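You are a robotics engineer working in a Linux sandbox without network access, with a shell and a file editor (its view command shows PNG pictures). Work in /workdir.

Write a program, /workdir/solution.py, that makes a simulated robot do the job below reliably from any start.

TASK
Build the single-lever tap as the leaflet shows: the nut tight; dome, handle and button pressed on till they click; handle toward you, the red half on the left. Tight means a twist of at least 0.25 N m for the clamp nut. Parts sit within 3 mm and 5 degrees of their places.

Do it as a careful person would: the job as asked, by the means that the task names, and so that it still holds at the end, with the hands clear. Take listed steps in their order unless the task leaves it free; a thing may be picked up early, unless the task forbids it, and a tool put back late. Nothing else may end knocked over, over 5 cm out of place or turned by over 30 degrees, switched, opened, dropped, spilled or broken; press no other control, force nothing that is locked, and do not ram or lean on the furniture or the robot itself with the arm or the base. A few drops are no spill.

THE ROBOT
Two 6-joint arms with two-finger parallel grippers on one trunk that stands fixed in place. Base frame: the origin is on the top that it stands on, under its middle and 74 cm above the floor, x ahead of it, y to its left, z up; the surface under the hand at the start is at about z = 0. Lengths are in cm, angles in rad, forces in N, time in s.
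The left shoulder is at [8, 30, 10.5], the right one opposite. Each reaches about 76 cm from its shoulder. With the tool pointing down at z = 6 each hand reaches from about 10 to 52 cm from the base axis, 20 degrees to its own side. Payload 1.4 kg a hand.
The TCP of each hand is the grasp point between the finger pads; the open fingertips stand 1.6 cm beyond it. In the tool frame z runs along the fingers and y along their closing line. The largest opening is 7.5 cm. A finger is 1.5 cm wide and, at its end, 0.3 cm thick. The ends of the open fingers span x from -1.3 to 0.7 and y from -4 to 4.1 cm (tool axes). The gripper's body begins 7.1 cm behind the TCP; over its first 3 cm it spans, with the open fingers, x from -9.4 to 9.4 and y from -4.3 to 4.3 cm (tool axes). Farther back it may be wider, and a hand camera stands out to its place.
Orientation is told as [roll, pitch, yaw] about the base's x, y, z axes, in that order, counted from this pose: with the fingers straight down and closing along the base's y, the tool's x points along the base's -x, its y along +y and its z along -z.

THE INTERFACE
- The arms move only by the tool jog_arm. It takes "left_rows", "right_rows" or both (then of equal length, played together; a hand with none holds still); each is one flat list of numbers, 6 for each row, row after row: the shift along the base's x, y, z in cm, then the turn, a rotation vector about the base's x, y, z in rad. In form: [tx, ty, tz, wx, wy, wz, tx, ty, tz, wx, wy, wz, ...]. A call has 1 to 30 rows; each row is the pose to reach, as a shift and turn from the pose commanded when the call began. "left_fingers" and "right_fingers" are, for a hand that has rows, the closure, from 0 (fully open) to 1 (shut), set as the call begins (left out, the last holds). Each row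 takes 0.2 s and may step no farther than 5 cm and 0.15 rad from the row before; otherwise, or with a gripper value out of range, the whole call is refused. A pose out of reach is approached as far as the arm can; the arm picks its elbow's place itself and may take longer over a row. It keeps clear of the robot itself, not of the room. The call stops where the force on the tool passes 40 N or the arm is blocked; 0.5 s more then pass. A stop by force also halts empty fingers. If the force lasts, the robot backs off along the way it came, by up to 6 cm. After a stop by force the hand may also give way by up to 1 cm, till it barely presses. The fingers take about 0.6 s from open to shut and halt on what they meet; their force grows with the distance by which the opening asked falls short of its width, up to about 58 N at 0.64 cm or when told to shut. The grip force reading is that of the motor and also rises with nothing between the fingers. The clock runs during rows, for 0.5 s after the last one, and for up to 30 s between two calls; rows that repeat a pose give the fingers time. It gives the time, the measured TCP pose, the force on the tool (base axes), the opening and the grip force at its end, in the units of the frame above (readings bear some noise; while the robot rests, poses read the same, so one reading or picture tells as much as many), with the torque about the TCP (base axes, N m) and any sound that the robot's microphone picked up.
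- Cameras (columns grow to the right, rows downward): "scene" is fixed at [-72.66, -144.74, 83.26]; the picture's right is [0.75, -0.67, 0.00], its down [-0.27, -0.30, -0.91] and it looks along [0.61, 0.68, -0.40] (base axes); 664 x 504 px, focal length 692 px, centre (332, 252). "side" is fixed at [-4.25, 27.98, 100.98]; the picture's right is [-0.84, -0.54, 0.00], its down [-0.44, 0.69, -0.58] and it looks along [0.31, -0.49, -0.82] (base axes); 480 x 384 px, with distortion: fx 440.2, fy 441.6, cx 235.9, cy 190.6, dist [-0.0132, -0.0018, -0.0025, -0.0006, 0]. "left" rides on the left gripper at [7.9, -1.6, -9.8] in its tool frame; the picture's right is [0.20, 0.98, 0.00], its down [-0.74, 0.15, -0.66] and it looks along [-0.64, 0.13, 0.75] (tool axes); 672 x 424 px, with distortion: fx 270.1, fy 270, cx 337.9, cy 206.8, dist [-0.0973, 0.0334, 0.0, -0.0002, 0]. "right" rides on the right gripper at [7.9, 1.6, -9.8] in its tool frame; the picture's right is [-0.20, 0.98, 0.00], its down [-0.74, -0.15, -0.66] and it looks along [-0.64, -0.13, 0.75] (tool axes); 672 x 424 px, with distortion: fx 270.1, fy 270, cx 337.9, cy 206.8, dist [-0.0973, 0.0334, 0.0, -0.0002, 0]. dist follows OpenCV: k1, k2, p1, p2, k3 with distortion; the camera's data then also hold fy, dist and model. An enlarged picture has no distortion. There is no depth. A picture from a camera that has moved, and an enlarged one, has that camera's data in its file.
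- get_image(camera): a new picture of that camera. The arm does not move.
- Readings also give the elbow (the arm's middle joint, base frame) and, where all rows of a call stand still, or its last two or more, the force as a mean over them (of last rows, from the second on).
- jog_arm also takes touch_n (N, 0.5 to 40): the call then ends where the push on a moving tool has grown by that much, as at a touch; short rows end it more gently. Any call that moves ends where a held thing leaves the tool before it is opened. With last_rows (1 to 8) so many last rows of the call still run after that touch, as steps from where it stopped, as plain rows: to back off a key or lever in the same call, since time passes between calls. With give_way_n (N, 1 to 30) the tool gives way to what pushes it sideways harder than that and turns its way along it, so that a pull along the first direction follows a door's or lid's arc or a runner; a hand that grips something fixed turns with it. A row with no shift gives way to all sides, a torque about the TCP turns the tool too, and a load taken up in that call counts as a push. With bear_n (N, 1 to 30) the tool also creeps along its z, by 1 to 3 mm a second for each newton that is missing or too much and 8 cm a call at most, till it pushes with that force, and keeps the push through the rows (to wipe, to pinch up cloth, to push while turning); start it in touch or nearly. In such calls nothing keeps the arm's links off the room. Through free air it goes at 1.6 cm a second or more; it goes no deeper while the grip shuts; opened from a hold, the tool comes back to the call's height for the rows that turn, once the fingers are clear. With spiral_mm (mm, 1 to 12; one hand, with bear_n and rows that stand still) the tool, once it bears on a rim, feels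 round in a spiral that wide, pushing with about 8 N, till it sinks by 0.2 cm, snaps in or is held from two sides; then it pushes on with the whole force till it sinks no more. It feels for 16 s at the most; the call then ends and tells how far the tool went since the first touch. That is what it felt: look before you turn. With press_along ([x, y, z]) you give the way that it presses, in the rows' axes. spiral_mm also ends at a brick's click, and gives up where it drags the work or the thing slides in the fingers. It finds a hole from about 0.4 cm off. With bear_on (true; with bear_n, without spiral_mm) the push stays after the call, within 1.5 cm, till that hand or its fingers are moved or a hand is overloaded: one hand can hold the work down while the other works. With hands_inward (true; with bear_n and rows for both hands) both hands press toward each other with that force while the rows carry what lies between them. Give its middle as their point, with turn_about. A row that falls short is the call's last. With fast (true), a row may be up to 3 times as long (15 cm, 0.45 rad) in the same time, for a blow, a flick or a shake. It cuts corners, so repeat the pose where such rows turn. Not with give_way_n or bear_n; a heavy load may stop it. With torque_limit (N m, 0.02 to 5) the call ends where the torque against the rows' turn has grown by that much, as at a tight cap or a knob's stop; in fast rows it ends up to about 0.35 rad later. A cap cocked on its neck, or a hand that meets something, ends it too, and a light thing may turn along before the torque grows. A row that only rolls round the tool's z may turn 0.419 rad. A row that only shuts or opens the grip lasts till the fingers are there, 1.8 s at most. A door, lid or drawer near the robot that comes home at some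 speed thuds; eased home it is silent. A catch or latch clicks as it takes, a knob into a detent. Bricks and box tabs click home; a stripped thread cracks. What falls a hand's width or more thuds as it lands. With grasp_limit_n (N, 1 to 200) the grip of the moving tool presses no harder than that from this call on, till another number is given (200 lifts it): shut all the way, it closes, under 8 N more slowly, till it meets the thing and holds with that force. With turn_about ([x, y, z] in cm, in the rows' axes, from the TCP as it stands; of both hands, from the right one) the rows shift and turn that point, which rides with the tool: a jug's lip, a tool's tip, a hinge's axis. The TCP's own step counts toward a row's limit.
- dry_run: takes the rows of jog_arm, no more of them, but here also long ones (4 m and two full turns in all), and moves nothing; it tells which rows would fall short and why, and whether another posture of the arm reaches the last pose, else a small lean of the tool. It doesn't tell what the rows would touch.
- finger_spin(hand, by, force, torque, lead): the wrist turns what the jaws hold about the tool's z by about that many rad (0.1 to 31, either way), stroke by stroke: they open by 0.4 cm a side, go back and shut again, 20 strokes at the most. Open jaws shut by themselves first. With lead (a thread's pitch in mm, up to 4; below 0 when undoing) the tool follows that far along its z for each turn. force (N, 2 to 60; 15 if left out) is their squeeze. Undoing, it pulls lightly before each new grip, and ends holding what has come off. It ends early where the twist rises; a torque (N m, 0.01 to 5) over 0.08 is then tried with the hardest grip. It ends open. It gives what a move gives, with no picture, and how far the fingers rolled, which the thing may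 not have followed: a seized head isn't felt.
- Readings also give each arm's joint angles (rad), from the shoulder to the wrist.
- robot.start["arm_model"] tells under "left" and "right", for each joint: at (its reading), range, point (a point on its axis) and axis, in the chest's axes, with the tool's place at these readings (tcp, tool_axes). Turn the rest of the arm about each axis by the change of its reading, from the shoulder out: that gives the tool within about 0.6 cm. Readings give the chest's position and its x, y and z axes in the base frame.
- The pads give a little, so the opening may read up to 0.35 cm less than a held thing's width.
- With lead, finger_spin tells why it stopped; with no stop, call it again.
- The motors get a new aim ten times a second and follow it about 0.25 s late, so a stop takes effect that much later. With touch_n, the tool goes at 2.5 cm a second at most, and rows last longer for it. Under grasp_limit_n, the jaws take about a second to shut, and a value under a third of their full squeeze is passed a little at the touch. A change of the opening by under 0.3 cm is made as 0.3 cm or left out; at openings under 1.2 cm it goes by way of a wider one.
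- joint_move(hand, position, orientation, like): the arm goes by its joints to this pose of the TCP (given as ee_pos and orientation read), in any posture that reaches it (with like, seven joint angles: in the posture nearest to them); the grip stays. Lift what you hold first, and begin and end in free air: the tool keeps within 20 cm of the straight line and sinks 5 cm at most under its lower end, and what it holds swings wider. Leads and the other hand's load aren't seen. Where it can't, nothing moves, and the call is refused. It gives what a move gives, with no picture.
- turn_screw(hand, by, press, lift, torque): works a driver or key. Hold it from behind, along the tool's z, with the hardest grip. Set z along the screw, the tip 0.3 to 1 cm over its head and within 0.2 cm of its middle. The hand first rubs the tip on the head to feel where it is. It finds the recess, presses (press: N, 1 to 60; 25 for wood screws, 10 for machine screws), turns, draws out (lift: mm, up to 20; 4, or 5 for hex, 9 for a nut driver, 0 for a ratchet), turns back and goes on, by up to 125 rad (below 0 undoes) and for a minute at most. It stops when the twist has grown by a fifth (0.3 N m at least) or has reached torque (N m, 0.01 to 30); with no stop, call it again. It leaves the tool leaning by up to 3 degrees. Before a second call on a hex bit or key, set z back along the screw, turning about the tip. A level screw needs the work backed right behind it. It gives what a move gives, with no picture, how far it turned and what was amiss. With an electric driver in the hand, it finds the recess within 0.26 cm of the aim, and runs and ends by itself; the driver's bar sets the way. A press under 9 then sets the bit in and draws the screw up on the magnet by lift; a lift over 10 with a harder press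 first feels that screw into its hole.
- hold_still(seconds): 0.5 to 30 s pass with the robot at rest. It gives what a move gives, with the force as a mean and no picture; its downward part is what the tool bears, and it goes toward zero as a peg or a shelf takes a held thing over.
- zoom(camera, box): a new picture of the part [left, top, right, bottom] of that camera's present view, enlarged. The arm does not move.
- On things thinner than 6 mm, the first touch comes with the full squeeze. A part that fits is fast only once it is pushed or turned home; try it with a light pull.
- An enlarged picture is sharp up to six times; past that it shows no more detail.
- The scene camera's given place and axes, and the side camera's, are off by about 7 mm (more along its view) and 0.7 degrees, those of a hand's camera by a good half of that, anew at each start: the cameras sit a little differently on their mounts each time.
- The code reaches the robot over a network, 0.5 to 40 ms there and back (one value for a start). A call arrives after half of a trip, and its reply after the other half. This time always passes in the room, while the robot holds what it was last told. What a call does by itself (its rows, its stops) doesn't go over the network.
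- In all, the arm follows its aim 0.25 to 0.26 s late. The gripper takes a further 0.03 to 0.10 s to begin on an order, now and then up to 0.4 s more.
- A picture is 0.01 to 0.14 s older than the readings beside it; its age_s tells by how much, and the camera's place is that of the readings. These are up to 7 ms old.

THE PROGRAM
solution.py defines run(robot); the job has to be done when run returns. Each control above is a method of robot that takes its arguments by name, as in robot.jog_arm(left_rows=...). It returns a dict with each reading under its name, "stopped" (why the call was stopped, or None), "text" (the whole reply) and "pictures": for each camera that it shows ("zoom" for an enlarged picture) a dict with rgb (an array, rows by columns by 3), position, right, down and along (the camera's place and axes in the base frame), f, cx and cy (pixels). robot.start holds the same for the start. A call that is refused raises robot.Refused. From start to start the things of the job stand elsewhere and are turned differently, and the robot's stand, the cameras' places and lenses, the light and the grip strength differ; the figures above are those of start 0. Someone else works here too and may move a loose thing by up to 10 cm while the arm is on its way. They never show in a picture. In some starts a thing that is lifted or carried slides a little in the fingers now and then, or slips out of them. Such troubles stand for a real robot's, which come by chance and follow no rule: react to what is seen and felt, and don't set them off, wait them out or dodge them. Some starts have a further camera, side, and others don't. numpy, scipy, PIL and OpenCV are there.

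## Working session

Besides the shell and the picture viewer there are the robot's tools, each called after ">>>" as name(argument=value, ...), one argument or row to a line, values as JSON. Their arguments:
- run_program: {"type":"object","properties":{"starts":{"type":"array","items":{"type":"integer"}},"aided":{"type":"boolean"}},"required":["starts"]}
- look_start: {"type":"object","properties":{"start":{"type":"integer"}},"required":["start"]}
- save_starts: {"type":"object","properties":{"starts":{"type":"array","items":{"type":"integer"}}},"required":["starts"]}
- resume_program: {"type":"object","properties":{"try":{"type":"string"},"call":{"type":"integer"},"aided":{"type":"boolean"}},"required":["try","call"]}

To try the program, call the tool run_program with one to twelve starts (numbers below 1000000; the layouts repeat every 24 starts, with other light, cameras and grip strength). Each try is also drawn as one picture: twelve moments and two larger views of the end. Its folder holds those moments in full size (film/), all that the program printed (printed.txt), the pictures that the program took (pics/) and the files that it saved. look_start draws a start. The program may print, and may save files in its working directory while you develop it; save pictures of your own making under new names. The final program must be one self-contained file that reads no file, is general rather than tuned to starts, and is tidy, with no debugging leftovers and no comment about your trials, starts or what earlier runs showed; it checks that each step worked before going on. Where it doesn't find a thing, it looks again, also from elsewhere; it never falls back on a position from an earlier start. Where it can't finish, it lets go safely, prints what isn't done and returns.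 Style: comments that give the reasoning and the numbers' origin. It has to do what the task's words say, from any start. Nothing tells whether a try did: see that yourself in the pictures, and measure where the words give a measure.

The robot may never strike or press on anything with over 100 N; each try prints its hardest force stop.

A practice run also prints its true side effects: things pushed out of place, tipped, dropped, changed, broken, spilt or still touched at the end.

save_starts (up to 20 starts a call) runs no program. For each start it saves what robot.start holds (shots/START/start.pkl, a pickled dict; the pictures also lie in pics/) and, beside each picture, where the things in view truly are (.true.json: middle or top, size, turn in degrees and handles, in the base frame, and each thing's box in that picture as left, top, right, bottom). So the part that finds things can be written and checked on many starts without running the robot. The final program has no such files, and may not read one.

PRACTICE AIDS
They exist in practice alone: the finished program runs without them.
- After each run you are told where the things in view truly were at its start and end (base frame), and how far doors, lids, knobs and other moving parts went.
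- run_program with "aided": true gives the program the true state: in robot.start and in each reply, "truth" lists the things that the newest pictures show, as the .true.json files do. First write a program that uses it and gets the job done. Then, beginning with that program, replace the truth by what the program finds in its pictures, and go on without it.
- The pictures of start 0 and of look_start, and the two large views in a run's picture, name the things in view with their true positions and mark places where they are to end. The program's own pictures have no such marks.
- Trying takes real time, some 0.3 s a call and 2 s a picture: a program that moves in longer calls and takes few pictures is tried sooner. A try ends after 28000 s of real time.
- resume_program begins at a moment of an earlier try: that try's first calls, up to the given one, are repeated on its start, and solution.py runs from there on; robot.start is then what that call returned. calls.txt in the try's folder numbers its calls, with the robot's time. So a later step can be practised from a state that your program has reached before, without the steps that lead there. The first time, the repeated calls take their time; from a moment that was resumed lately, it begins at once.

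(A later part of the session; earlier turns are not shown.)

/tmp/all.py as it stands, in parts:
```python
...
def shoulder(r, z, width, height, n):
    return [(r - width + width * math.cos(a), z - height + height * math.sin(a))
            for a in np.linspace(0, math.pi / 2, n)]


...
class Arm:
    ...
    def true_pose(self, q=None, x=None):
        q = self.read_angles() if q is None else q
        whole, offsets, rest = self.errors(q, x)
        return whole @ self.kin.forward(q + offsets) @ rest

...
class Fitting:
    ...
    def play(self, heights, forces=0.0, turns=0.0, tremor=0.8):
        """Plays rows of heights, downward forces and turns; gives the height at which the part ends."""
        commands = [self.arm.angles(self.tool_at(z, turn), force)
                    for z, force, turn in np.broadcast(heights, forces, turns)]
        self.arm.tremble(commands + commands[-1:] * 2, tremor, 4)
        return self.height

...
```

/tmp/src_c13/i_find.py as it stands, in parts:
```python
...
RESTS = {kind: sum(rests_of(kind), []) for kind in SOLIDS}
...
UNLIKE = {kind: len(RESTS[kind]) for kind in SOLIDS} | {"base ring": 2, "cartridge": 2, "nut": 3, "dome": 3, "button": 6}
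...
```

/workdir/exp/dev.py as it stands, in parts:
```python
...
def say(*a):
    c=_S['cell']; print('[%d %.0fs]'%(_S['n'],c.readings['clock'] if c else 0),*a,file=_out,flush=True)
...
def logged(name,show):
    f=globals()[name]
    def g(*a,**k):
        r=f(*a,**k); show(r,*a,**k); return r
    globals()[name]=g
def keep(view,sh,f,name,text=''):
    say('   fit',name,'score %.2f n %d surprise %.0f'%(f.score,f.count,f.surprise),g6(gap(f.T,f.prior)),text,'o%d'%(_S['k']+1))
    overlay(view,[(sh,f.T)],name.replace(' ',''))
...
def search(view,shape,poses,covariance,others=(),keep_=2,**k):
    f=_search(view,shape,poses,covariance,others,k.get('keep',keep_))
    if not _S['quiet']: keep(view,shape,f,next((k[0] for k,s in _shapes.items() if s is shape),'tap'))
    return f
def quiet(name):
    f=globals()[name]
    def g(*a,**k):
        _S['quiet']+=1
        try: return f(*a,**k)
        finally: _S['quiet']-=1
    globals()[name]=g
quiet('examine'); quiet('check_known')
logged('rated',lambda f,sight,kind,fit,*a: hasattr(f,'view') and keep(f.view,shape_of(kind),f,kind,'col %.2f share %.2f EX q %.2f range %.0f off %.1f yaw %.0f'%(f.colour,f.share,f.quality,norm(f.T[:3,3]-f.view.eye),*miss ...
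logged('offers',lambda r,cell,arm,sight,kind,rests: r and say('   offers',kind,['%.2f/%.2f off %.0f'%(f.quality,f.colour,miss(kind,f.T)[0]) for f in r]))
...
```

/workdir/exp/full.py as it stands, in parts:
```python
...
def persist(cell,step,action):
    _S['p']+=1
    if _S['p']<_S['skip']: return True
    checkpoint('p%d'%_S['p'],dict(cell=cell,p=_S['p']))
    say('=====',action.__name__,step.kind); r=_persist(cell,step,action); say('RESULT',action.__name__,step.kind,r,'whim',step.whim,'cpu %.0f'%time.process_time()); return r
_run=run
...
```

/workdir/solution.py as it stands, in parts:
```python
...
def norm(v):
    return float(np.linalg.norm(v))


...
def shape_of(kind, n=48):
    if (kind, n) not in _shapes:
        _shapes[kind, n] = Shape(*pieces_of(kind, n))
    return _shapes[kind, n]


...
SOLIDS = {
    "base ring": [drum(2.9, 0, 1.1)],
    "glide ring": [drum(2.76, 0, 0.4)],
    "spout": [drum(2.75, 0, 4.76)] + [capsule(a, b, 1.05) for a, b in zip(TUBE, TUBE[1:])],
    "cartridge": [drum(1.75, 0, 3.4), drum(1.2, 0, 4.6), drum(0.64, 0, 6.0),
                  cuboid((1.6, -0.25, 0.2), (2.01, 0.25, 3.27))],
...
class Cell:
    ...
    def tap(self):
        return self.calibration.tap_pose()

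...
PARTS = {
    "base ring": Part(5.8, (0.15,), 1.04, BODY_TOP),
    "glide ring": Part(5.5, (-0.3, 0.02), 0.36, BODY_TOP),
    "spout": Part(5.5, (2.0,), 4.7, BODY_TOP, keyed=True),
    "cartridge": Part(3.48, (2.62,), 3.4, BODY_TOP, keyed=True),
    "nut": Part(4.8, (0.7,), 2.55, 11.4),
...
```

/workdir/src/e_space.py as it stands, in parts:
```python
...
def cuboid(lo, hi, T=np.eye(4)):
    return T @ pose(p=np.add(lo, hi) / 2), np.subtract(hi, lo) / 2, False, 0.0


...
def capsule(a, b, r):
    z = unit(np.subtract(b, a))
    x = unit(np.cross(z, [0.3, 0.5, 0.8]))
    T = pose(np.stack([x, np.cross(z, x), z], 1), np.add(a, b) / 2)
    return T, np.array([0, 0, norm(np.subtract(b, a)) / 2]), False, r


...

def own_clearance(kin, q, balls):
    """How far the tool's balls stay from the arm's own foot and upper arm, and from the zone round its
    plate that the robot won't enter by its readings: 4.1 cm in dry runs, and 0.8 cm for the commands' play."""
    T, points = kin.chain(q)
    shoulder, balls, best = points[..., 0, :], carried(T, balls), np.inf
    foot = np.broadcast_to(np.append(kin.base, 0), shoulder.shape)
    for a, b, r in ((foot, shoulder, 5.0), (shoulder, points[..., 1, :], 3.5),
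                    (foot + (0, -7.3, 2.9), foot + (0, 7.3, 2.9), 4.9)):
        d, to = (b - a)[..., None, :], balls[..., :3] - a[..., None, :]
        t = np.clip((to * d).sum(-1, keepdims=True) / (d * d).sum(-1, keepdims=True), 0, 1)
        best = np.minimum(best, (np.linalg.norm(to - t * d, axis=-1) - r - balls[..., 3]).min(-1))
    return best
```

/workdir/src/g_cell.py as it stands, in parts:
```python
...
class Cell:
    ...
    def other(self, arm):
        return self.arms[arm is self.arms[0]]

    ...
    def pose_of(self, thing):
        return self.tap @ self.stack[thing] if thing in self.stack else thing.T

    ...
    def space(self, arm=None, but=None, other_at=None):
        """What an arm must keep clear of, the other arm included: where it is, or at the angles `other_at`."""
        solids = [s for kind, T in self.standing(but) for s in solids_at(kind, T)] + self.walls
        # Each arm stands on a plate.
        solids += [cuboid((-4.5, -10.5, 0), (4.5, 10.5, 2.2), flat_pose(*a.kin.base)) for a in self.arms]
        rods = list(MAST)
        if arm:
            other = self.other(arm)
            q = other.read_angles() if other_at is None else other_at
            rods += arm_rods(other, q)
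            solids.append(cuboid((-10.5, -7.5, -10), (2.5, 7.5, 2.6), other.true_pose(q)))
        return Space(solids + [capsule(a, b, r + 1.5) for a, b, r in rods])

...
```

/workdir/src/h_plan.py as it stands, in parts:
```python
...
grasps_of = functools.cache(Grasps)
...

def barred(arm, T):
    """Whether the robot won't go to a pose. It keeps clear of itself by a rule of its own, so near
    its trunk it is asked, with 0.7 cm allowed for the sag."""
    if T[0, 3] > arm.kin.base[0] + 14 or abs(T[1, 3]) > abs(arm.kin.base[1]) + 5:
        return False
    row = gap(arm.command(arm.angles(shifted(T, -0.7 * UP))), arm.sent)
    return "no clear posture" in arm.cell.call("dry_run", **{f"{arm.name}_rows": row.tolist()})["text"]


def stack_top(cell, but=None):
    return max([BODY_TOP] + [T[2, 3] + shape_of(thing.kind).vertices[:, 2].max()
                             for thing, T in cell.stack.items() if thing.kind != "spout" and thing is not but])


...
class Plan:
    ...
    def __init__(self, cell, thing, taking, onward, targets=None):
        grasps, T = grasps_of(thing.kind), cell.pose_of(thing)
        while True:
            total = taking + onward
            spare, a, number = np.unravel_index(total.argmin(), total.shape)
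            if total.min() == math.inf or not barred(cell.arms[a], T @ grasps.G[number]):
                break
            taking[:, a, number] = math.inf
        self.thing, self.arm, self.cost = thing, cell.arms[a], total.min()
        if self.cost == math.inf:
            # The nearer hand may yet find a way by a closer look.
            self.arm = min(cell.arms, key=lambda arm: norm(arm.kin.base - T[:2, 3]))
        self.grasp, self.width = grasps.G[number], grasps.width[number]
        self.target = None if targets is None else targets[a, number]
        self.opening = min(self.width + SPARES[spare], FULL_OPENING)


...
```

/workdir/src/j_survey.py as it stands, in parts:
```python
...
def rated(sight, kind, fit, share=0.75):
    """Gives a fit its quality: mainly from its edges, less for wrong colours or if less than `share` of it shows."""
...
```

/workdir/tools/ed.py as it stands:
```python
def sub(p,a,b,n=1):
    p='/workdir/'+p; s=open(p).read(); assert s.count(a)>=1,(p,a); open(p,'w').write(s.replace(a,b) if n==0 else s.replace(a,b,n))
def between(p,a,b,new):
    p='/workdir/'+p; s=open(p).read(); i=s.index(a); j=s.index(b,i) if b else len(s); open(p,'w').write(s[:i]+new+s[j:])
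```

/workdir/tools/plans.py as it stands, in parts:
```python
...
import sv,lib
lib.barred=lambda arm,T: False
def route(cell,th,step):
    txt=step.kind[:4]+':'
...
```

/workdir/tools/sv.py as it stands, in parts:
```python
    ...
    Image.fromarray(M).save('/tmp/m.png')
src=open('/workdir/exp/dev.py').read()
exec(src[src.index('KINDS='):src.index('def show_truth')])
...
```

```bash
cd /workdir; awk '/^\[451 /,/^\[1012 /' runs/036_start46/out.txt | cut -c1-220 | head -40; ls runs/036_start46/*.jpg | tail -28 | head -12;  grep -B12 -A12 "SETBACK the button" runs/036_start43/out.txt | cut -c1-200
```

```text
[451 754s] plan button left cost 5.5 VIA lean 0.48 open 3.8 at [12.8  -8.96] target 
[451 754s] GRIP button left cost 5.5 VIA lean 0.48 open 3.8 at [12.8  -8.96] target 
[453 765s]   steady [ 0.15 -0.    0.26 -0.81 -0.09 -0.02]
[454 765s] located button off 0.08 [12.8  -8.89  0.04]
[454 765s]    TRUE red and blue button [12.1, -8.6, 0.5] yaw -133.0 tilt 0 [0.0, 1.0]
[455 769s]   steady [ 0.12 -0.06 -0.   -0.13  0.04  0.15]
[456 772s]   steady [ 0.04 -0.03  0.06 -0.21  0.08  0.15]
[459 777s] SETBACK the fingers didn't shut on the button
[536 777s] plan button right cost 6.4 VIA lean 0.82 open 3.8 at [12.8  -8.89] target 
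[993 777s] plan button left cost 6.4 final lean 0.60 open 3.8 at [12.8  -8.89] target [ 0.   0.  14.7 -0. ]
[994 820s] view button left [13.92 -2.22 14.01] lean 0.65
[995 820s]    offers button ['0.43/0.69 off 9']
[996 820s]    fit button score 0.98 n 584 surprise 9 [-0.06  0.05  0.21 -0.4   0.13  4.8 ] col 0.67 share 0.86 EX q 0.86 range 22 off 8.5 yaw -9 o144
[996 820s] SCAN left [ 1.24 -0.17  2.01  0.75  1.32 -0.39] missing [] o145
[997 820s] plan button left cost 3.8 final lean 0.48 open 3.8 at [18.52 -3.04] target [ 0.  -0.  14.7  0. ]
[998 825s] view button left [15.57 -0.63 15.26] lean 0.41
[999 825s] SCAN left [ 1.26 -0.01  1.75  1.07  1.68  0.34] missing [] o146
[1000 825s] located button off 0.17 [18.47 -2.94  0.03]
[1000 825s]    TRUE red and blue button [17.6, -2.6, 0.5] yaw -141.0 tilt 0 [0.0, 1.0]
[1001 825s] plan button left cost 3.7 final lean 0.36 open 3.8 at [18.47 -2.94] target [ 0.   0.  14.7  0. ]
[1001 825s] GRIP button left cost 3.7 final lean 0.36 open 3.8 at [18.47 -2.94] target [ 0.   0.  14.7  0. ]
[1003 832s]   steady [ 0.14 -0.01 -0.13  0.05 -0.05  0.12]
[1004 832s] located button off 0.08 [18.39 -2.92  0.03]
[1004 832s]    TRUE red and blue button [17.6, -2.6, 0.5] yaw -141.0 tilt 0 [0.0, 1.0]
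[1005 835s]   steady [-0.1   0.04  0.07 -0.04 -0.12 -0.03]
[1006 839s]   steady [-0.04 -0.    0.13 -0.02 -0.02 -0.05]
[1007 840s] gripped True 1.85 49.9 [1.21 0.21 2.03 0.61 1.67 0.25] [ 0.03 -0.    0.14  0.01  0.03 -0.05]
[1008 844s]   steady [-0.12  0.    0.18  0.15  0.14  0.17]
[1009 844s]    fit button score 0.99 n 250 surprise 1 [-0.04  0.    0.13 -0.3   0.01  0.04]  o147
[1009 844s]    TRUE red and blue button [17.4, -2.6, 5.6] yaw -141.0 tilt 0 [5.1, 6.1]
[1009 844s] APPROACH button
[1011 848s]    fit button score 0.98 n 249 surprise 1 [-0.03 -0.01  0.12 -0.24  0.08 -0.02]  o148
[1011 848s]    TRUE red and blue button [32.8, 23.0, 20.5] yaw -137.0 tilt 0 [20.0, 21.1]
[1012 848s]    fit tap score 0.91 n 332 surprise 1 [-0.01  0.01 -0.07 -0.08  0.02 -0.01]  o149
runs/036_start46/o132_423_handle.jpg
runs/036_start46/o133_423_handle.jpg
runs/036_start46/o134_424_tap.jpg
runs/036_start46/o135_426_handle.jpg
runs/036_start46/o136_426_handle.jpg
runs/036_start46/o137_426_tap.jpg
runs/036_start46/o138_428_handle.jpg
runs/036_start46/o139_428_handle.jpg
runs/036_start46/o140_428_tap.jpg
runs/036_start46/o141_438_tap.jpg
runs/036_start46/o142_438_handle.jpg
runs/036_start46/o143_442_scan.jpg
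[456 835s] RESULT advance handle True whim 0.2 cpu 91
[456 835s] CHECKPOINT p10 call 456
[456 835s] ===== advance button
[456 835s] plan button left cost 4.1 final lean 0.36 open 3.8 at [30.67 -5.48] target [ 0.   0.  14.7  0. ]
[456 835s] plan button left cost 4.1 final lean 0.36 open 3.8 at [30.67 -5.48] target [ 0.   0.  14.7  0. ]
[457 841s] view button left [34.01 -0.21 13.18] lean 0.09
[458 841s] SCAN left [ 0.89  0.58  1.04  1.49  1.47 -1.26] missing [] o149
[459 841s] located button off 0.23 [30.32 -5.51  0.03]
[459 841s]    TRUE red and blue button [29.9, -5.5, 0.5] yaw 91.0 tilt 0 [0.0, 1.0]
[459 841s] plan button left cost 4.0 final lean 0.36 open 3.8 at [30.32 -5.51] target [ 0.   0.  14.7  0. ]
[459 841s] GRIP button left cost 4.0 final lean 0.36 open 3.8 at [30.32 -5.51] target [ 0.   0.  14.7  0. ]
[461 848s]   steady [ 0.23  0.01  0.29 -0.23  0.74  0.09]
[462 848s] SETBACK the button isn't where it was
[462 848s] SURVEY ['button']
[464 853s]    offers button ['0.85/0.84 off 7', '0.64/0.78 off 7']
[465 853s]    fit button score 0.99 n 536 surprise 1 [-0.   -0.09  0.08  0.12  0.15 -7.95] col 0.84 share 1.00 EX q 0.99 range 37 off 6.9 yaw 16 o150
[466 853s]    fit button score 0.68 n 562 surprise 1 [ 0.03 -0.04  0.    0.07  0.05  6.25] col 0.83 share 1.00 EX q 0.68 range 36 off 6.9 yaw -164 o151
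[466 853s] SCAN right [ 0.3  -0.29  1.88  1.49  1.57 -0.01] missing [] o152
[466 853s] plan button left cost 4.8 final lean 0.48 open 3.8 at [23.37 -3.34] target [ 0.  -0.  14.7  0. ]
[466 853s] plan button left cost 4.5 final lean 0.36 open 3.8 at [23.37 -3.34] target [ 0.   0.  14.7  0. ]
[468 869s] view button left [26.98  1.29 12.72] lean 0.08
[469 869s] SCAN left [ 1.01  0.33  1.43  1.36  1.47 -1.28] missing [] o153
[470 869s] located button off 0.23 [23.23 -3.38  0.03]
[470 869s]    TRUE red and blue button [22.7, -3.3, 0.5] yaw 107.0 tilt 0 [0.0, 1.0]
[470 869s] plan button left cost 4.5 final lean 0.36 open 3.8 at [23.23 -3.38] target [ 0.   0.  14.7  0. ]
```

```bash
cd /workdir; cat > /tmp/e.py <<'EOF'
import sys; sys.path.insert(0,'tools')
from ed import *
p='src/h_plan.py'
between(p,'def barred(arm, T):','def stack_top','')
between(p,'''        grasps, T = grasps_of(thing.kind), cell.pose_of(thing)
        while True:''','''        self.thing, self.arm, self.cost''','''        grasps, T, total = grasps_of(thing.kind), cell.pose_of(thing), taking + onward
        spare, a, number = np.unravel_index(total.argmin(), total.shape)
''')
p='src/e_space.py'
sub(p,'''def own_clearance(kin, q, balls):
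    """How far the tool's balls stay from the arm's own foot and upper arm, and from the zone round its
    plate that the robot won't enter by its readings: 4.1 cm in dry runs, and 0.8 cm for the commands' play."""
''','''def plate_zone(kin):
    """The rod round an arm's plate that the robot won't enter: 4.1 cm by dry runs, and 0.8 for the commands' play."""
    return np.append(kin.base - (0, 7.3), 2.9), np.append(kin.base + (0, 7.3), 2.9), 4.9


def own_clearance(kin, q, balls):
    """How far the tool's balls stay from the arm's own foot, upper arm and plate, by the robot's own readings."""
''')
between(p,'''    foot = np.broadcast_to(np.append(kin.base, 0), shoulder.shape)''','''        d, to = ''','''    for a, b, r in ((np.append(kin.base, 0), shoulder, 5.0), (shoulder, points[..., 1, :], 3.5), plate_zone(kin)):
''')
p='src/g_cell.py'
sub(p,'''            solids.append(cuboid((-10.5, -7.5, -10), (2.5, 7.5, 2.6), other.true_pose(q)))
''','''            solids += [cuboid((-10.5, -7.5, -10), (2.5, 7.5, 2.6), other.true_pose(q)), capsule(*plate_zone(other.kin))]
''')
sub('tools/plans.py','lib.barred=lambda arm,T: False\n','')
EOF
python /tmp/e.py; cat src/*.py > /tmp/all.py; python tools/lint.py /tmp/all.py; awk 'length>120{print FILENAME": "FNR": "$0}' src/*.py; (python tools/plans.py 0 1 2 3 4 5 6 7 8 9 10 11 > /tmp/a1 2>&1 & python tools/plans.py 12 13 14 15 16 17 18 19 20 21 22 23 > /tmp/a2 2>&1; wait); cat /tmp/a1 /tmp/a2
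```

```text
undefined set()
unused {'_'}
attrs never read set()
long [1655, 2040, 2613]
src/i_find.py: 35: UNLIKE = {kind: len(RESTS[kind]) for kind in SOLIDS} | {"base ring": 2, "cartridge": 2, "nut": 3, "dome": 3, "button": 6}
src/j_survey.py: 138:         fit = rated(sight, thing.kind, search(view, shape, [thing.T], doubt, keep=1), 0.75 if thing.kind in PARTS else 0.15)
src/m_steps.py: 32:     arm = min(cell.arms, key=lambda a: norm(a.true_pose()[:2, 3] - cell.tap[:2, 3]) + norm(a.kin.base - cell.tap[:2, 3]))
0 30s base:r1.2(0.36) glid:r2.9(0.36) spou:l8.8(0.53)>[23,19 tip 0.35 r1]r1.1(0.70) glid:r1.7(0.36) cart:r4.6(0.82)>[25,-7 tip 0.00 r0]r1.7(0.36) nut:r1.6(0.36) dome:r1.2(0.36) hand:r1.5(0.36) butt:r5.4(0.60n)
1 16s base:l1.3(0.36) glid:l1.6(0.36) spou:l1.3(0.76) glid:l1.5(0.36) cart:r2.0(0.72) nut:l1.4(0.48) dome:l1.2(0.36) hand:l3.9(0.24) butt:l6.6(0.00)>[26,2 tip 0.00 r0]l2.4(0.36)
2 37s base:l1.3(0.36) glid:l1.5(0.36) spou:l4.0(0.59)>[30,34 tip 0.00 r1]l1.2(0.68) glid:l1.6(0.48) cart:r4.0(0.48)>[19,5 tip 0.00 r0]l1.4(0.36) nut:l1.3(0.48) dome:l1.3(0.24) hand:l1.4(0.36) butt:r5.8(0.48)>[34,4 tip 0.00 r0]l2.4(0.36)
3 38s base:l1.1(0.36) glid:l1.5(0.36) spou:l4.0(0.59)>[34,33 tip 0.00 r1]l1.4(0.65) glid:l1.8(0.60) cart:l4.2(0.36)>[19,5 tip 0.00 r0]l1.5(0.36) nut:l1.3(0.48) dome:l5.4(0.59)>[44,34 tip 0.00 r0]l1.2(0.36) hand:l1.3(0.36) butt:l2.5(0.36)
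4 26s base:l1.5(0.36) glid:l1.5(0.36) spou:l7.1(0.23)>[28,42 tip 0.20 r1]l2.8(0.55) glid:l1.6(0.48) cart:l4.1(0.48)>[19,7 tip 0.00 r0]l1.5(0.36) nut:l1.5(0.36) dome:l1.2(0.36) hand:l1.6(0.36) butt:l3.3(0.48)
5 40s base:r1.2(0.36) glid:l1.7(0.36) spou:l7.2(0.65)>[24,-13 tip 0.00 r2]l4.6(0.85)>[24,-13 tip 0.00 r1]l1.1(0.80) glid:l2.0(0.36) cart:r1.6(0.36) nut:r1.5(0.48) dome:r1.3(0.36) hand:l2.9(0.48) butt:r2.4(0.36)
6 22s base:l1.2(0.24) glid:l1.4(0.36) spou:l4.0(0.33)>[39,-1 tip 0.00 r1]l1.3(0.80) glid:l1.5(0.36) cart:l1.4(0.36) nut:l1.9(0.24) dome:l1.3(0.36) hand:l1.4(0.36) butt:l5.2(0.72)
7 22s base:r4.8(0.48)>[52,-46 tip 0.00 r0]r1.2(0.36) glid:r1.4(0.36) spou:r1.1(0.70) glid:r2.3(0.48) cart:r1.4(0.36) nut:r1.3(0.48) dome:r4.7(0.79)>[48,-40 tip 0.00 r0]r1.2(0.36) hand:r1.5(0.36) butt:r3.2(0.36)
8 19s base:l1.2(0.36) glid:l1.4(0.36) spou:l10.5(0.88n)>[59,46 tip 0.35 r1]l1.0(0.70) glid:l1.5(0.36) cart:l2.8(0.12) nut:l2.3(0.24) dome:l1.3(0.36) hand:l3.3(0.12) butt:l2.4(0.36)
9 6s base:l1.2(0.36) glid:l1.4(0.36) spou:l1.5(0.49) glid:l1.5(0.36) cart:l4.5(0.82) nut:l1.3(0.48) dome:l1.2(0.36) hand:l3.2(0.12) butt:l2.5(0.36)
10 3s base:r1.2(0.36) glid:l1.5(0.36) spou:l1.2(0.72) glid:l1.6(0.36) cart:r2.0(0.36) nut:r1.4(0.48) dome:r1.3(0.36) hand:r2.5(0.48) butt:r2.5(0.36)
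11 20s base:l1.6(0.60) glid:r1.5(0.36) spou:l5.8(0.50)>[36,4 tip 0.00 r1]l1.9(0.88) glid:r1.6(0.36) cart:r5.2(0.20)>[40,-40 tip 0.00 r0]r1.3(0.36) nut:r4.7(0.60n) dome:r1.2(0.36) hand:r1.5(0.36) butt:r2.5(0.36)
12 55s base:l1.1(0.36) glid:l1.6(0.36) spou:l9.7(0.73)>[30,-21 tip 0.00 r2]l4.5(0.65)>[35,-12 tip 0.10 r1]l1.0(0.70) glid:l1.9(0.60) cart:l1.4(0.36) nut:l1.3(0.48) dome:r4.2(0.48)>[32,-2 tip 0.00 r0]l1.2(0.36) hand:l1.6(0.36) butt:l3.6(0.72)
13 4s base:r1.2(0.36) glid:l1.5(0.36) spou:l1.4(0.72) glid:l1.6(0.36) cart:NONE nut:r1.5(0.48) dome:r1.6(0.36) hand:r1.8(0.36) butt:r3.0(0.48)
14 27s base:l1.2(0.48) glid:r2.1(0.48) spou:l5.0(1.00)>[43,1 tip 0.00 r1]r1.1(0.80) glid:r2.5(0.60) cart:r2.9(0.15) nut:r1.4(0.48) dome:r1.2(0.36) hand:r4.7(0.36)>[32,-43 tip 0.00 r0]r1.3(0.36) butt:r5.1(0.48)
15 42s base:r1.1(0.36) glid:r2.0(0.24) spou:l7.4(0.28)>[25,16 tip 0.00 r3]r4.5(0.85)>[30,3 tip 0.00 r1]r1.0(0.70) glid:r1.7(0.24) cart:r1.7(0.48) nut:r1.3(0.48) dome:r1.3(0.36) hand:r5.7(0.39)>[27,-49 tip 0.10 r0]r1.3(0.36) butt:r2.4(0.36)
16 18s base:r1.2(0.36) glid:r1.5(0.36) spou:l1.2(0.83) glid:r2.1(0.36) cart:r4.1(0.60)>[42,-18 tip 0.00 r0]r1.4(0.48) nut:r1.5(0.48) dome:r1.4(0.36) hand:r4.8(0.36)>[34,-29 tip 0.00 r0]r1.5(0.36) butt:r3.7(0.48)
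17 3s base:l1.2(0.36) glid:l1.5(0.36) spou:l1.2(0.78) glid:l1.6(0.36) cart:l1.3(0.36) nut:l1.6(0.36) dome:l1.3(0.36) hand:l1.3(0.36) butt:l2.4(0.36)
18 34s base:r1.7(0.36) glid:l7.5(0.72) spou:l3.7(0.70)>[47,13 tip 0.00 r1]l1.4(0.92) glid:l6.2(0.95) cart:r4.3(0.48)>[28,-4 tip 0.00 r0]r1.6(0.48) nut:r1.5(0.60) dome:r1.8(0.36) hand:r5.3(0.25)>[26,-2 tip 0.10 r0]r2.0(0.36) butt:r2.7(0.48)
19 21s base:l1.2(0.36) glid:l1.6(0.36) spou:l1.2(0.73) glid:l1.6(0.36) cart:l1.4(0.36) nut:l1.4(0.48) dome:r4.1(0.48)>[22,4 tip 0.00 r0]l1.2(0.36) hand:l5.8(0.05)>[22,5 tip 0.10 r0]l1.4(0.36) butt:l4.2(0.48)
20 11s base:l1.3(0.36) glid:l1.5(0.36) spou:l1.6(0.65) glid:l1.6(0.36) cart:l4.1(0.36)>[15,8 tip 0.00 r0]l1.6(0.36) nut:l1.6(0.36) dome:l2.8(0.60) hand:l2.6(0.24) butt:l2.4(0.36)
21 40s base:l1.2(0.36) glid:l2.6(0.15) spou:l1.4(0.79) glid:l1.6(0.36) cart:l3.8(0.82n) nut:r4.1(0.48)>[34,-4 tip 0.00 r0]l1.4(0.48) dome:r3.9(0.36)>[20,-6 tip 0.00 r0]l1.2(0.36) hand:l2.0(0.36) butt:l6.5(0.00)>[20,6 tip 0.00 r0]l2.4(0.36)
22 3s base:l1.1(0.36) glid:l1.6(0.36) spou:l2.4(0.92) glid:l1.7(0.36) cart:l1.9(0.24) nut:l1.8(0.36) dome:l1.2(0.36) hand:l1.3(0.36) butt:l4.0(0.48)
23 3s base:r1.2(0.36) glid:r1.6(0.48) spou:l1.4(0.86) glid:r3.5(0.82n) cart:r1.4(0.48) nut:r1.5(0.48) dome:r1.3(0.36) hand:r2.5(0.48) butt:r3.4(0.48)
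```

```bash
cd /workdir; sed -n 28,38p src/i_find.py; cat > /tmp/e.py <<'EOF'
import sys; sys.path.insert(0,'tools')
from ed import *
sub('src/i_find.py','''UNLIKE = {kind: len(RESTS[kind]) for kind in SOLIDS} | {"base ring": 2, "cartridge": 2, "nut": 3, "dome": 3, "button": 6}''','''UNLIKE = {kind: len(RESTS[kind]) for kind in SOLIDS}
UNLIKE |= {"base ring": 2, "cartridge": 2, "nut": 3, "dome": 3, "button": 6}''')
sub('src/j_survey.py','''        fit = rated(sight, thing.kind, search(view, shape, [thing.T], doubt, keep=1), 0.75 if thing.kind in PARTS else 0.15)
''','''        enough = 0.75 if thing.kind in PARTS else 0.15
        fit = rated(sight, thing.kind, search(view, shape, [thing.T], doubt, keep=1), enough)
''')
sub('src/m_steps.py','''    arm = min(cell.arms, key=lambda a: norm(a.true_pose()[:2, 3] - cell.tap[:2, 3]) + norm(a.kin.base - cell.tap[:2, 3]))
''','''    place = cell.tap[:2, 3]
    arm = min(cell.arms, key=lambda a: norm(a.true_pose()[:2, 3] - place) + norm(a.kin.base - place))
''')
sub('exp/dev.py','''quiet('examine'); quiet('check_known')
''','''quiet('examine'); quiet('check_known'); quiet('search_by_hub')
logged('search_by_hub',lambda f,view,kind,*a: keep(view,shape_of(kind),f,kind))
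''')
sub('exp/full.py','''    say('=====',action.__name__,step.kind);''','''    say('CAL',cell.calibration.x[-3:],cell.calibration.x[:6]*100,cell.calibration.x[27:33]*100)
    say('=====',action.__name__,step.kind);''')
EOF
python /tmp/e.py; python tools/build.py exp/dev.py exp/full.py; python -c "import ast;ast.parse(open('solution.py').read())"
```

```text
# These have nearly the same outline when they are upside down.
LIDS = ("nut", "dome", "button")
RESTS = {kind: sum(rests_of(kind), []) for kind in SOLIDS}
USUAL = {kind: len(rests_of(kind)[0]) for kind in SOLIDS}
# How many of the rests look different from afar; a round part's roll shows only by the button's colours.
UNLIKE = {kind: len(RESTS[kind]) for kind in SOLIDS} | {"base ring": 2, "cartridge": 2, "nut": 3, "dome": 3, "button": 6}
# The rests in which a part may be put down on the bare table.
SET_DOWN = {kind: [np.eye(4)] for kind in PARTS} | {"spout": RESTS["spout"][1:4]}
ROUND = ("base ring", "glide ring", "nut", "dome")
```

>>> run_program(
  starts=[79,48,49,50,51,52,54,56,57,58,61,66],
  aided=true,
)

```text
start 79: the program ran to its end; ended at 1010 s after 538 calls; force stops 0; side effects: none; picture: runs/037_start79/film.png
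truly, at the start (base frame, cm): base ring middle [2.3, -15.7, 0.6], turned -159.0 degrees; glide ring middle [11.8, -3.2, 1.8], turned 53.0 degrees; tap spout middle [23.8, -27.0, 2.6], turned -112.0 degrees; glide ring middle [19.1, -8.6, 1.8], turned 53.0 degrees; tap cartridge middle [50.5, -28.1, 3.0], turned -65.0 degrees; clamp nut middle [39.9, -43.7, 1.3], turned -60.0 degrees; dome cover middle [66.8, -51.8, 1.8], turned -165.0 degrees; tap handle middle [46.2, -58.3, 1.7], turned -59.0 degrees; red and blue button middle [42.0, -32.4, 0.5], turned 75.0 degrees; single-lever tap leaflet middle [55.9, -10.9, 13.3], turned -39.0 degrees; peg board middle [20.8, 6.0, 2.9], turned -45.0 degrees; ribbed board middle [15.5, -5.9, 0.8], turned -37.0 degrees
truly, at the end (base frame, cm): base ring middle [37.1, -20.1, 2.3], turned -128.0 degrees; glide ring middle [37.2, -20.2, 8.4], turned 143.0 degrees; tap spout middle [31.8, -25.6, 7.7], turned -45.0 degrees; glide ring middle [37.1, -20.1, 3.1], turned 8.0 degrees; tap cartridge middle [37.0, -20.3, 11.0], turned -44.0 degrees; clamp nut middle [37.1, -20.2, 10.5], turned -37.0 degrees; dome cover middle [37.1, -20.2, 10.4], turned -137.0 degrees; tap handle middle [34.9, -22.4, 14.4], turned -44.0 degrees; red and blue button middle [37.1, -20.2, 15.2], turned -45.0 degrees; peg board middle [20.8, 6.0, 2.9], turned -45.0 degrees; ribbed board middle [15.5, -5.9, 0.8], turned -37.0 degrees
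base ring: the base ring isn't where it was
base ring: the fingers met something on their way to the base ring
base ring: the fingers met something on their way to the base ring
base ring: the base ring isn't where it was
dome: stopped in row 5 (right hand): the arm was blocked; the commanded pose is now the measured one
button: the button isn't where it was
The tap is built.

start 48: the program ran to its end; ended at 1017 s after 522 calls; force stops 0; side effects: none; picture: runs/037_start48/film.png
truly, at the start (base frame, cm): base ring middle [28.4, -24.1, 0.6], turned -95.0 degrees; glide ring middle [18.0, 5.1, 1.8], turned -12.0 degrees; tap spout middle [48.3, 15.0, 2.0], turned 94.0 degrees; glide ring middle [16.1, -3.7, 1.8], turned -12.0 degrees; tap cartridge middle [57.5, -49.3, 3.0], turned 61.0 degrees; clamp nut middle [22.6, -35.9, 1.3], turned -31.0 degrees; dome cover middle [25.8, -64.2, 1.8], turned 6.0 degrees; tap handle middle [27.0, -46.1, 1.7], turned 131.0 degrees; red and blue button middle [41.3, -34.2, 0.5], turned -99.0 degrees; single-lever tap leaflet middle [60.0, -20.2, 13.3], turned -88.0 degrees; peg board middle [41.2, 4.9, 2.9], turned -96.0 degrees; ribbed board middle [17.0, 0.7, 0.8], turned -102.0 degrees
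truly, at the end (base frame, cm): base ring middle [37.1, -25.6, 2.3], turned -97.0 degrees; glide ring middle [37.0, -25.5, 8.4], turned -158.0 degrees; tap spout middle [29.4, -25.5, 7.7], turned -90.0 degrees; glide ring middle [37.0, -25.5, 3.1], turned -135.0 degrees; tap cartridge middle [36.8, -25.5, 11.0], turned -90.0 degrees; clamp nut middle [37.0, -25.5, 10.5], turned -66.0 degrees; dome cover middle [37.0, -25.5, 10.4], turned 83.0 degrees; tap handle middle [33.9, -25.5, 14.4], turned -90.0 degrees; red and blue button middle [37.0, -25.5, 15.2], turned -92.0 degrees
The tap is built.

start 49: the program ran to its end; ended at 936 s after 517 calls; force stops 0; side effects: none; picture: runs/037_start49/film.png
truly, at the start (base frame, cm): base ring middle [22.2, 22.4, 0.6], turned -46.0 degrees; glide ring middle [24.4, 47.5, 1.8], turned -25.0 degrees; tap spout middle [48.9, 24.3, 2.6], turned 6.0 degrees; glide ring middle [20.6, 39.4, 1.8], turned -25.0 degrees; tap cartridge middle [47.5, -21.3, 3.0], turned 175.0 degrees; clamp nut middle [49.7, -0.3, 1.3], turned 81.0 degrees; dome cover middle [16.2, -2.0, 1.8], turned 102.0 degrees; tap handle middle [39.4, -5.4, 1.7], turned -14.0 degrees; red and blue button middle [44.6, 16.9, 0.5], turned 9.0 degrees; peg board middle [47.7, 47.8, 2.9], turned -102.0 degrees; ribbed board middle [22.5, 43.5, 0.8], turned -115.0 degrees; single-lever tap leaflet middle [65.8, 13.1, 13.3], turned -90.0 degrees
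truly, at the end (base frame, cm): base ring middle [37.0, 14.5, 2.3], turned 0.0 degrees; glide ring middle [37.1, 14.5, 3.1], turned -54.0 degrees; tap spout middle [29.4, 14.6, 7.7], turned -91.0 degrees; glide ring middle [36.9, 14.5, 8.3], turned -37.0 degrees; tap cartridge middle [36.9, 14.5, 11.0], turned -90.0 degrees; clamp nut middle [37.0, 14.5, 10.5], turned 66.0 degrees; dome cover middle [37.0, 14.5, 10.4], turned 144.0 degrees; tap handle middle [33.9, 14.5, 14.4], turned -90.0 degrees; red and blue button middle [37.0, 14.5, 15.2], turned -90.0 degrees; ribbed board middle [22.5, 43.5, 0.8], turned -115.0 degrees; peg board middle [47.7, 47.8, 2.9], turned -102.0 degrees
base ring: stopped in row 6 (left hand): the held thing left the tool; the commanded pose is now the measured one
The tap is built.

start 50: the program ran to its end; ended at 942 s after 511 calls; force stops 0; side effects: none; picture: runs/037_start50/film.png
truly, at the start (base frame, cm): base ring middle [25.0, 32.8, 0.6], turned -165.0 degrees; glide ring middle [50.7, 51.9, 1.8], turned -25.0 degrees; tap spout middle [64.7, 36.3, 5.8], turned 145.0 degrees; glide ring middle [46.8, 43.8, 1.8], turned -25.0 degrees; tap cartridge middle [30.0, -9.3, 3.0], turned 42.0 degrees; clamp nut middle [38.3, 8.0, 1.3], turned -78.0 degrees; dome cover middle [21.2, 16.6, 1.8], turned 29.0 degrees; tap handle middle [50.3, 21.9, 1.7], turned -174.0 degrees; red and blue button middle [24.0, -0.9, 0.5], turned -22.0 degrees; ribbed board middle [48.7, 47.8, 0.8], turned -115.0 degrees; peg board middle [64.1, 35.4, 2.9], turned -125.0 degrees; single-lever tap leaflet middle [56.2, 0.8, 13.3], turned -137.0 degrees
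truly, at the end (base frame, cm): base ring middle [36.4, 19.4, 2.3], turned 135.0 degrees; glide ring middle [36.4, 19.4, 8.4], turned -60.0 degrees; tap spout middle [31.0, 24.8, 7.7], turned -135.0 degrees; glide ring middle [36.4, 19.4, 3.1], turned -45.0 degrees; tap cartridge middle [36.2, 19.6, 11.0], turned -136.0 degrees; clamp nut middle [36.4, 19.4, 10.5], turned -77.0 degrees; dome cover middle [36.4, 19.4, 10.4], turned 29.0 degrees; tap handle middle [34.2, 21.7, 14.4], turned -136.0 degrees; red and blue button middle [36.3, 19.5, 15.2], turned -135.0 degrees; ribbed board middle [48.7, 47.8, 0.8], turned -115.0 degrees; single-lever tap leaflet middle [56.2, 0.8, 13.3], turned -137.0 degrees
cartridge: the cartridge isn't where it was
The tap is built.

start 51: the program ran to its end; ended at 1102 s after 605 calls; force stops 0; side effects: none; picture: runs/037_start51/film.png
truly, at the start (base frame, cm): base ring middle [34.1, 34.5, 0.6], turned 62.0 degrees; glide ring middle [57.6, 48.4, 1.8], turned -39.0 degrees; tap spout middle [64.4, 37.4, 5.8], turned 142.0 degrees; glide ring middle [52.0, 41.4, 1.8], turned -39.0 degrees; tap cartridge middle [43.8, 15.3, 3.0], turned 77.0 degrees; clamp nut middle [16.3, -5.4, 1.3], turned 47.0 degrees; dome cover middle [26.8, 27.0, 1.8], turned 170.0 degrees; tap handle middle [24.8, 6.1, 1.7], turned -155.0 degrees; red and blue button middle [16.7, 11.0, 0.5], turned -135.0 degrees; ribbed board middle [54.8, 44.9, 0.8], turned -129.0 degrees; peg board middle [63.7, 36.5, 2.9], turned -128.0 degrees; single-lever tap leaflet middle [52.3, -1.5, 13.3], turned -132.0 degrees
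truly, at the end (base frame, cm): base ring middle [36.4, 19.4, 2.3], turned 46.0 degrees; glide ring middle [36.4, 19.5, 8.4], turned -56.0 degrees; tap spout middle [31.0, 24.8, 7.7], turned -135.0 degrees; glide ring middle [36.4, 19.4, 3.1], turned -16.0 degrees; tap cartridge middle [36.2, 19.6, 11.0], turned -134.0 degrees; clamp nut middle [36.4, 19.4, 10.5], turned 82.0 degrees; dome cover middle [36.4, 19.4, 10.4], turned 117.0 degrees; tap handle middle [34.2, 21.7, 14.4], turned -136.0 degrees; red and blue button middle [36.4, 19.5, 15.2], turned -136.0 degrees; single-lever tap leaflet middle [52.3, -1.5, 13.3], turned -132.0 degrees
glide ring: the glide ring doesn't show between the fingers
spout: the spout doesn't show on the tap
spout: the spout doesn't show on the tap
spout: the spout doesn't show on the tap
The tap is built.

start 52: the program ran to its end; ended at 500 s after 278 calls; force stops 0; side effects: none; picture: runs/037_start52/film.png
truly, at the start (base frame, cm): base ring middle [41.0, 35.4, 0.6], turned -45.0 degrees; glide ring middle [46.5, 56.2, 1.8], turned -31.0 degrees; tap spout middle [40.4, 33.7, 2.3], turned 143.0 degrees; glide ring middle [41.8, 48.4, 1.8], turned -31.0 degrees; tap cartridge middle [49.2, 19.5, 3.0], turned 69.0 degrees; clamp nut middle [19.5, 12.8, 1.3], turned -163.0 degrees; dome cover middle [26.1, -1.1, 1.8], turned 112.0 degrees; tap handle middle [42.1, 10.0, 1.7], turned -43.0 degrees; red and blue button middle [32.2, 10.1, 0.5], turned -65.0 degrees; peg board middle [62.6, 35.7, 2.9], turned -135.0 degrees; ribbed board middle [44.1, 52.3, 0.8], turned -121.0 degrees; single-lever tap leaflet middle [50.9, -5.2, 13.3], turned -136.0 degrees
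truly, at the end (base frame, cm): base ring middle [41.0, 35.4, 0.6], turned -45.0 degrees; glide ring middle [46.5, 56.2, 1.8], turned -31.0 degrees; tap spout middle [40.4, 33.7, 2.3], turned 143.0 degrees; glide ring middle [41.8, 48.4, 1.8], turned -31.0 degrees; tap cartridge middle [49.2, 19.5, 3.0], turned 69.0 degrees; clamp nut middle [19.5, 12.8, 1.3], turned -163.0 degrees; dome cover middle [26.1, -1.1, 1.8], turned 112.0 degrees; tap handle middle [42.1, 10.0, 1.7], turned -43.0 degrees; red and blue button middle [32.2, 10.1, 0.5], turned -65.0 degrees; single-lever tap leaflet middle [50.9, -5.2, 13.3], turned -136.0 degrees; ribbed board middle [44.1, 52.3, 0.8], turned -121.0 degrees
base ring: the base ring isn't to be found
base ring: the base ring isn't to be found
base ring: the base ring isn't to be found
base ring: the base ring isn't to be found
base ring: the base ring isn't to be found
base ring: the base ring isn't to be found
base ring: the base ring isn't to be found
base ring: the base ring isn't to be found
base ring: the base ring isn't to be found
Not done: the base ring isn't fitted; the glide ring isn't fitted; the spout isn't fitted; the glide ring isn't fitted; the cartridge isn't fitted; the nut isn't fitted; the dome isn't fitted; the handle isn't fitted; the button isn't fitted.

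start 54: the program ran to its end; ended at 761 s after 442 calls; force stops 0; side effects: none; picture: runs/037_start54/film.png
truly, at the start (base frame, cm): base ring middle [26.6, 37.3, 0.6], turned 148.0 degrees; glide ring middle [33.1, 58.0, 1.8], turned -6.0 degrees; tap spout middle [21.1, 57.1, 2.6], turned -178.0 degrees; glide ring middle [32.1, 49.0, 1.8], turned -6.0 degrees; tap cartridge middle [14.4, 1.3, 3.0], turned 159.0 degrees; clamp nut middle [25.7, 19.0, 1.3], turned -61.0 degrees; dome cover middle [30.1, -10.7, 1.8], turned -155.0 degrees; tap handle middle [47.5, 21.8, 1.7], turned -73.0 degrees; red and blue button middle [41.6, -7.2, 0.5], turned 12.0 degrees; peg board middle [44.0, 54.5, 2.9], turned -90.0 degrees; ribbed board middle [32.6, 53.5, 0.8], turned -96.0 degrees; single-lever tap leaflet middle [66.2, 12.8, 13.3], turned -91.0 degrees
truly, at the end (base frame, cm): base ring middle [37.0, 24.5, 2.3], turned 112.0 degrees; glide ring middle [37.0, 24.5, 8.3], turned -32.0 degrees; tap spout middle [29.4, 24.5, 7.7], turned -90.0 degrees; glide ring middle [37.0, 24.5, 3.1], turned -45.0 degrees; tap cartridge middle [36.8, 24.5, 11.0], turned -90.0 degrees; clamp nut middle [37.0, 24.5, 10.5], turned -24.0 degrees; dome cover middle [37.0, 24.5, 10.4], turned -112.0 degrees; tap handle middle [33.8, 24.5, 14.4], turned -91.0 degrees; red and blue button middle [36.9, 24.5, 15.2], turned -90.0 degrees; ribbed board middle [32.6, 53.5, 0.8], turned -96.0 degrees; peg board middle [44.0, 54.5, 2.9], turned -90.0 degrees
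The tap is built.

start 56: the program ran to its end; ended at 955 s after 534 calls; force stops 0; side effects: none; picture: runs/037_start56/film.png
truly, at the start (base frame, cm): base ring middle [52.1, 20.3, 0.6], turned 135.0 degrees; glide ring middle [38.5, 51.0, 1.8], turned -16.0 degrees; tap spout middle [65.6, 30.3, 2.6], turned -61.0 degrees; glide ring middle [36.0, 42.4, 1.8], turned -16.0 degrees; tap cartridge middle [25.8, 5.4, 3.0], turned 69.0 degrees; clamp nut middle [43.3, 14.4, 1.3], turned 148.0 degrees; dome cover middle [15.8, 13.6, 1.8], turned 6.0 degrees; tap handle middle [38.5, 30.3, 1.7], turned -41.0 degrees; red and blue button middle [18.1, -7.2, 0.5], turned -168.0 degrees; ribbed board middle [37.3, 46.7, 0.8], turned -106.0 degrees; peg board middle [65.7, 34.7, 2.9], turned -128.0 degrees; single-lever tap leaflet middle [54.0, -1.5, 13.3], turned -136.0 degrees
truly, at the end (base frame, cm): base ring middle [36.4, 19.5, 2.3], turned 150.0 degrees; glide ring middle [36.4, 19.5, 8.4], turned -60.0 degrees; tap spout middle [31.0, 24.8, 7.7], turned -134.0 degrees; glide ring middle [36.4, 19.4, 3.1], turned -45.0 degrees; tap cartridge middle [36.3, 19.5, 11.0], turned -135.0 degrees; clamp nut middle [36.4, 19.4, 10.5], turned 179.0 degrees; dome cover middle [36.4, 19.4, 10.4], turned 92.0 degrees; tap handle middle [34.2, 21.7, 14.4], turned -136.0 degrees; red and blue button middle [36.4, 19.4, 15.2], turned -135.0 degrees; ribbed board middle [37.3, 46.7, 0.8], turned -106.0 degrees; single-lever tap leaflet middle [54.0, -1.5, 13.3], turned -136.0 degrees
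The tap is built.

start 57: the program ran to its end; ended at 955 s after 521 calls; force stops 0; side effects: none; picture: runs/037_start57/film.png
truly, at the start (base frame, cm): base ring middle [46.7, 13.2, 0.6], turned -161.0 degrees; glide ring middle [41.0, 53.4, 1.8], turned -12.0 degrees; tap spout middle [55.7, 31.9, 5.8], turned 152.0 degrees; glide ring middle [39.0, 44.6, 1.8], turned -12.0 degrees; tap cartridge middle [22.3, 28.7, 3.0], turned 20.0 degrees; clamp nut middle [22.6, -4.4, 1.3], turned -67.0 degrees; dome cover middle [35.4, -0.6, 1.8], turned 173.0 degrees; tap handle middle [27.7, 8.6, 1.7], turned 68.0 degrees; red and blue button middle [41.0, 7.1, 0.5], turned -89.0 degrees; ribbed board middle [40.0, 49.0, 0.8], turned -102.0 degrees; single-lever tap leaflet middle [60.5, 1.7, 13.3], turned -135.0 degrees; peg board middle [55.2, 30.9, 2.9], turned -118.0 degrees
truly, at the end (base frame, cm): base ring middle [36.4, 19.4, 2.3], turned -117.0 degrees; glide ring middle [36.4, 19.4, 3.1], turned 15.0 degrees; tap spout middle [31.0, 24.8, 7.7], turned -135.0 degrees; glide ring middle [36.4, 19.5, 8.4], turned -45.0 degrees; tap cartridge middle [36.2, 19.6, 11.0], turned -135.0 degrees; clamp nut middle [36.4, 19.4, 10.5], turned -32.0 degrees; dome cover middle [36.4, 19.4, 10.4], turned -153.0 degrees; tap handle middle [34.1, 21.7, 14.4], turned -135.0 degrees; red and blue button middle [36.3, 19.5, 15.2], turned -135.0 degrees; ribbed board middle [40.0, 49.0, 0.8], turned -102.0 degrees
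base ring: the base ring isn't where it was
spout: stopped in row 9 (left hand): the held thing left the tool; the commanded pose is now the measured one
The tap is built.

start 58: the program ran to its end; ended at 782 s after 454 calls; force stops 0; side effects: none; picture: runs/037_start58/film.png
truly, at the start (base frame, cm): base ring middle [18.5, 9.9, 0.6], turned 125.0 degrees; glide ring middle [28.7, 19.2, 1.8], turned 1.0 degrees; tap spout middle [48.9, 29.4, 3.2], turned -121.0 degrees; glide ring middle [28.8, 10.2, 1.8], turned 1.0 degrees; tap cartridge middle [23.2, -31.2, 3.0], turned 135.0 degrees; clamp nut middle [53.5, -35.9, 1.3], turned -8.0 degrees; dome cover middle [34.7, -31.1, 1.8], turned 92.0 degrees; tap handle middle [45.1, -14.5, 1.7], turned -17.0 degrees; red and blue button middle [28.2, -14.8, 0.5], turned -109.0 degrees; peg board middle [42.3, 31.6, 2.9], turned -105.0 degrees; ribbed board middle [28.7, 14.7, 0.8], turned -89.0 degrees; single-lever tap leaflet middle [63.3, -4.2, 13.3], turned -85.0 degrees
truly, at the end (base frame, cm): base ring middle [37.0, -5.5, 2.3], turned 90.0 degrees; glide ring middle [37.0, -5.5, 8.4], turned -14.0 degrees; tap spout middle [29.4, -5.4, 7.7], turned -91.0 degrees; glide ring middle [37.0, -5.5, 3.1], turned 16.0 degrees; tap cartridge middle [36.8, -5.5, 11.0], turned -90.0 degrees; clamp nut middle [37.0, -5.5, 10.5], turned 31.0 degrees; dome cover middle [37.0, -5.5, 10.4], turned 134.0 degrees; tap handle middle [33.8, -5.6, 14.4], turned -89.0 degrees; red and blue button middle [36.9, -5.5, 15.2], turned -90.0 degrees; peg board middle [42.3, 31.6, 2.9], turned -105.0 degrees; ribbed board middle [28.7, 14.7, 0.8], turned -89.0 degrees
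base ring: stopped in row 7 (right hand): the held thing left the tool; the commanded pose is now the measured one
glide ring: the glide ring doesn't show between the fingers
The tap is built.

start 61: the program ran to its end; ended at 1092 s after 576 calls; force stops 0; side effects: none; picture: runs/037_start61/film.png
truly, at the start (base frame, cm): base ring middle [25.7, 3.9, 0.6], turned -47.0 degrees; glide ring middle [30.3, 33.1, 1.8], turned 17.0 degrees; tap spout middle [48.9, 32.2, 3.2], turned -137.0 degrees; glide ring middle [33.0, 24.5, 1.8], turned 17.0 degrees; tap cartridge middle [22.8, -5.7, 3.0], turned -179.0 degrees; clamp nut middle [32.5, -22.0, 1.3], turned -135.0 degrees; dome cover middle [23.9, -13.0, 1.8], turned 47.0 degrees; tap handle middle [43.1, -20.5, 1.7], turned -4.0 degrees; red and blue button middle [34.5, -33.3, 0.5], turned -24.0 degrees; peg board middle [44.4, 28.0, 2.9], turned -87.0 degrees; ribbed board middle [31.6, 28.8, 0.8], turned -73.0 degrees; single-lever tap leaflet middle [61.1, -15.9, 13.3], turned -98.0 degrees
truly, at the end (base frame, cm): base ring middle [37.0, -5.5, 2.3], turned -59.0 degrees; glide ring middle [37.0, -5.5, 8.3], turned -29.0 degrees; tap spout middle [29.4, -5.5, 7.7], turned -90.0 degrees; glide ring middle [37.1, -5.5, 3.1], turned -16.0 degrees; tap cartridge middle [36.8, -5.5, 11.0], turned -90.0 degrees; clamp nut middle [37.0, -5.5, 10.5], turned -122.0 degrees; dome cover middle [37.0, -5.5, 10.4], turned 0.0 degrees; tap handle middle [33.8, -5.5, 14.4], turned -90.0 degrees; red and blue button middle [36.9, -5.5, 15.2], turned -90.0 degrees; ribbed board middle [31.6, 28.8, 0.8], turned -73.0 degrees; peg board middle [44.4, 28.0, 2.9], turned -87.0 degrees
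cartridge: the spout doesn't stay in its place
cartridge: the spout doesn't stay in its place
cartridge: the spout doesn't stay in its place
cartridge: the spout doesn't show on the tap
The tap is built.

start 66: the program ran to its end; ended at 1152 s after 628 calls; force stops 0; side effects: none; picture: runs/037_start66/film.png
truly, at the start (base frame, cm): base ring middle [43.5, -16.3, 0.6], turned -155.0 degrees; glide ring middle [71.4, 8.9, 1.8], turned -81.0 degrees; tap spout middle [42.8, 5.3, 2.6], turned -66.0 degrees; glide ring middle [62.6, 7.5, 1.8], turned -81.0 degrees; tap cartridge middle [29.5, -5.0, 3.0], turned -20.0 degrees; clamp nut middle [33.9, -17.8, 1.3], turned 102.0 degrees; dome cover middle [23.7, 5.5, 1.8], turned -140.0 degrees; tap handle middle [22.9, -18.3, 1.7], turned 158.0 degrees; red and blue button middle [18.2, 16.0, 0.5], turned -83.0 degrees; single-lever tap leaflet middle [46.1, -36.1, 13.3], turned 180.0 degrees; ribbed board middle [67.0, 8.2, 0.8], turned -171.0 degrees; peg board middle [74.5, -14.0, 2.9], turned -180.0 degrees
truly, at the end (base frame, cm): base ring middle [44.5, -7.1, 2.3], turned -67.0 degrees; glide ring middle [44.4, -7.0, 8.3], turned -105.0 degrees; tap spout middle [44.5, 0.6, 7.7], turned -180.0 degrees; glide ring middle [44.5, -7.1, 3.1], turned 2.0 degrees; tap cartridge middle [44.5, -6.9, 11.0], turned -180.0 degrees; clamp nut middle [44.5, -7.0, 10.5], turned 82.0 degrees; dome cover middle [44.5, -7.0, 10.4], turned -172.0 degrees; tap handle middle [44.5, -3.9, 14.4], turned 180.0 degrees; red and blue button middle [44.5, -7.1, 15.2], turned -180.0 degrees; single-lever tap leaflet middle [46.1, -36.1, 13.3], turned 180.0 degrees
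base ring: the base ring isn't where it was
glide ring: the glide ring doesn't slide on
glide ring: the fingers didn't shut on the glide ring
The tap is built.
```

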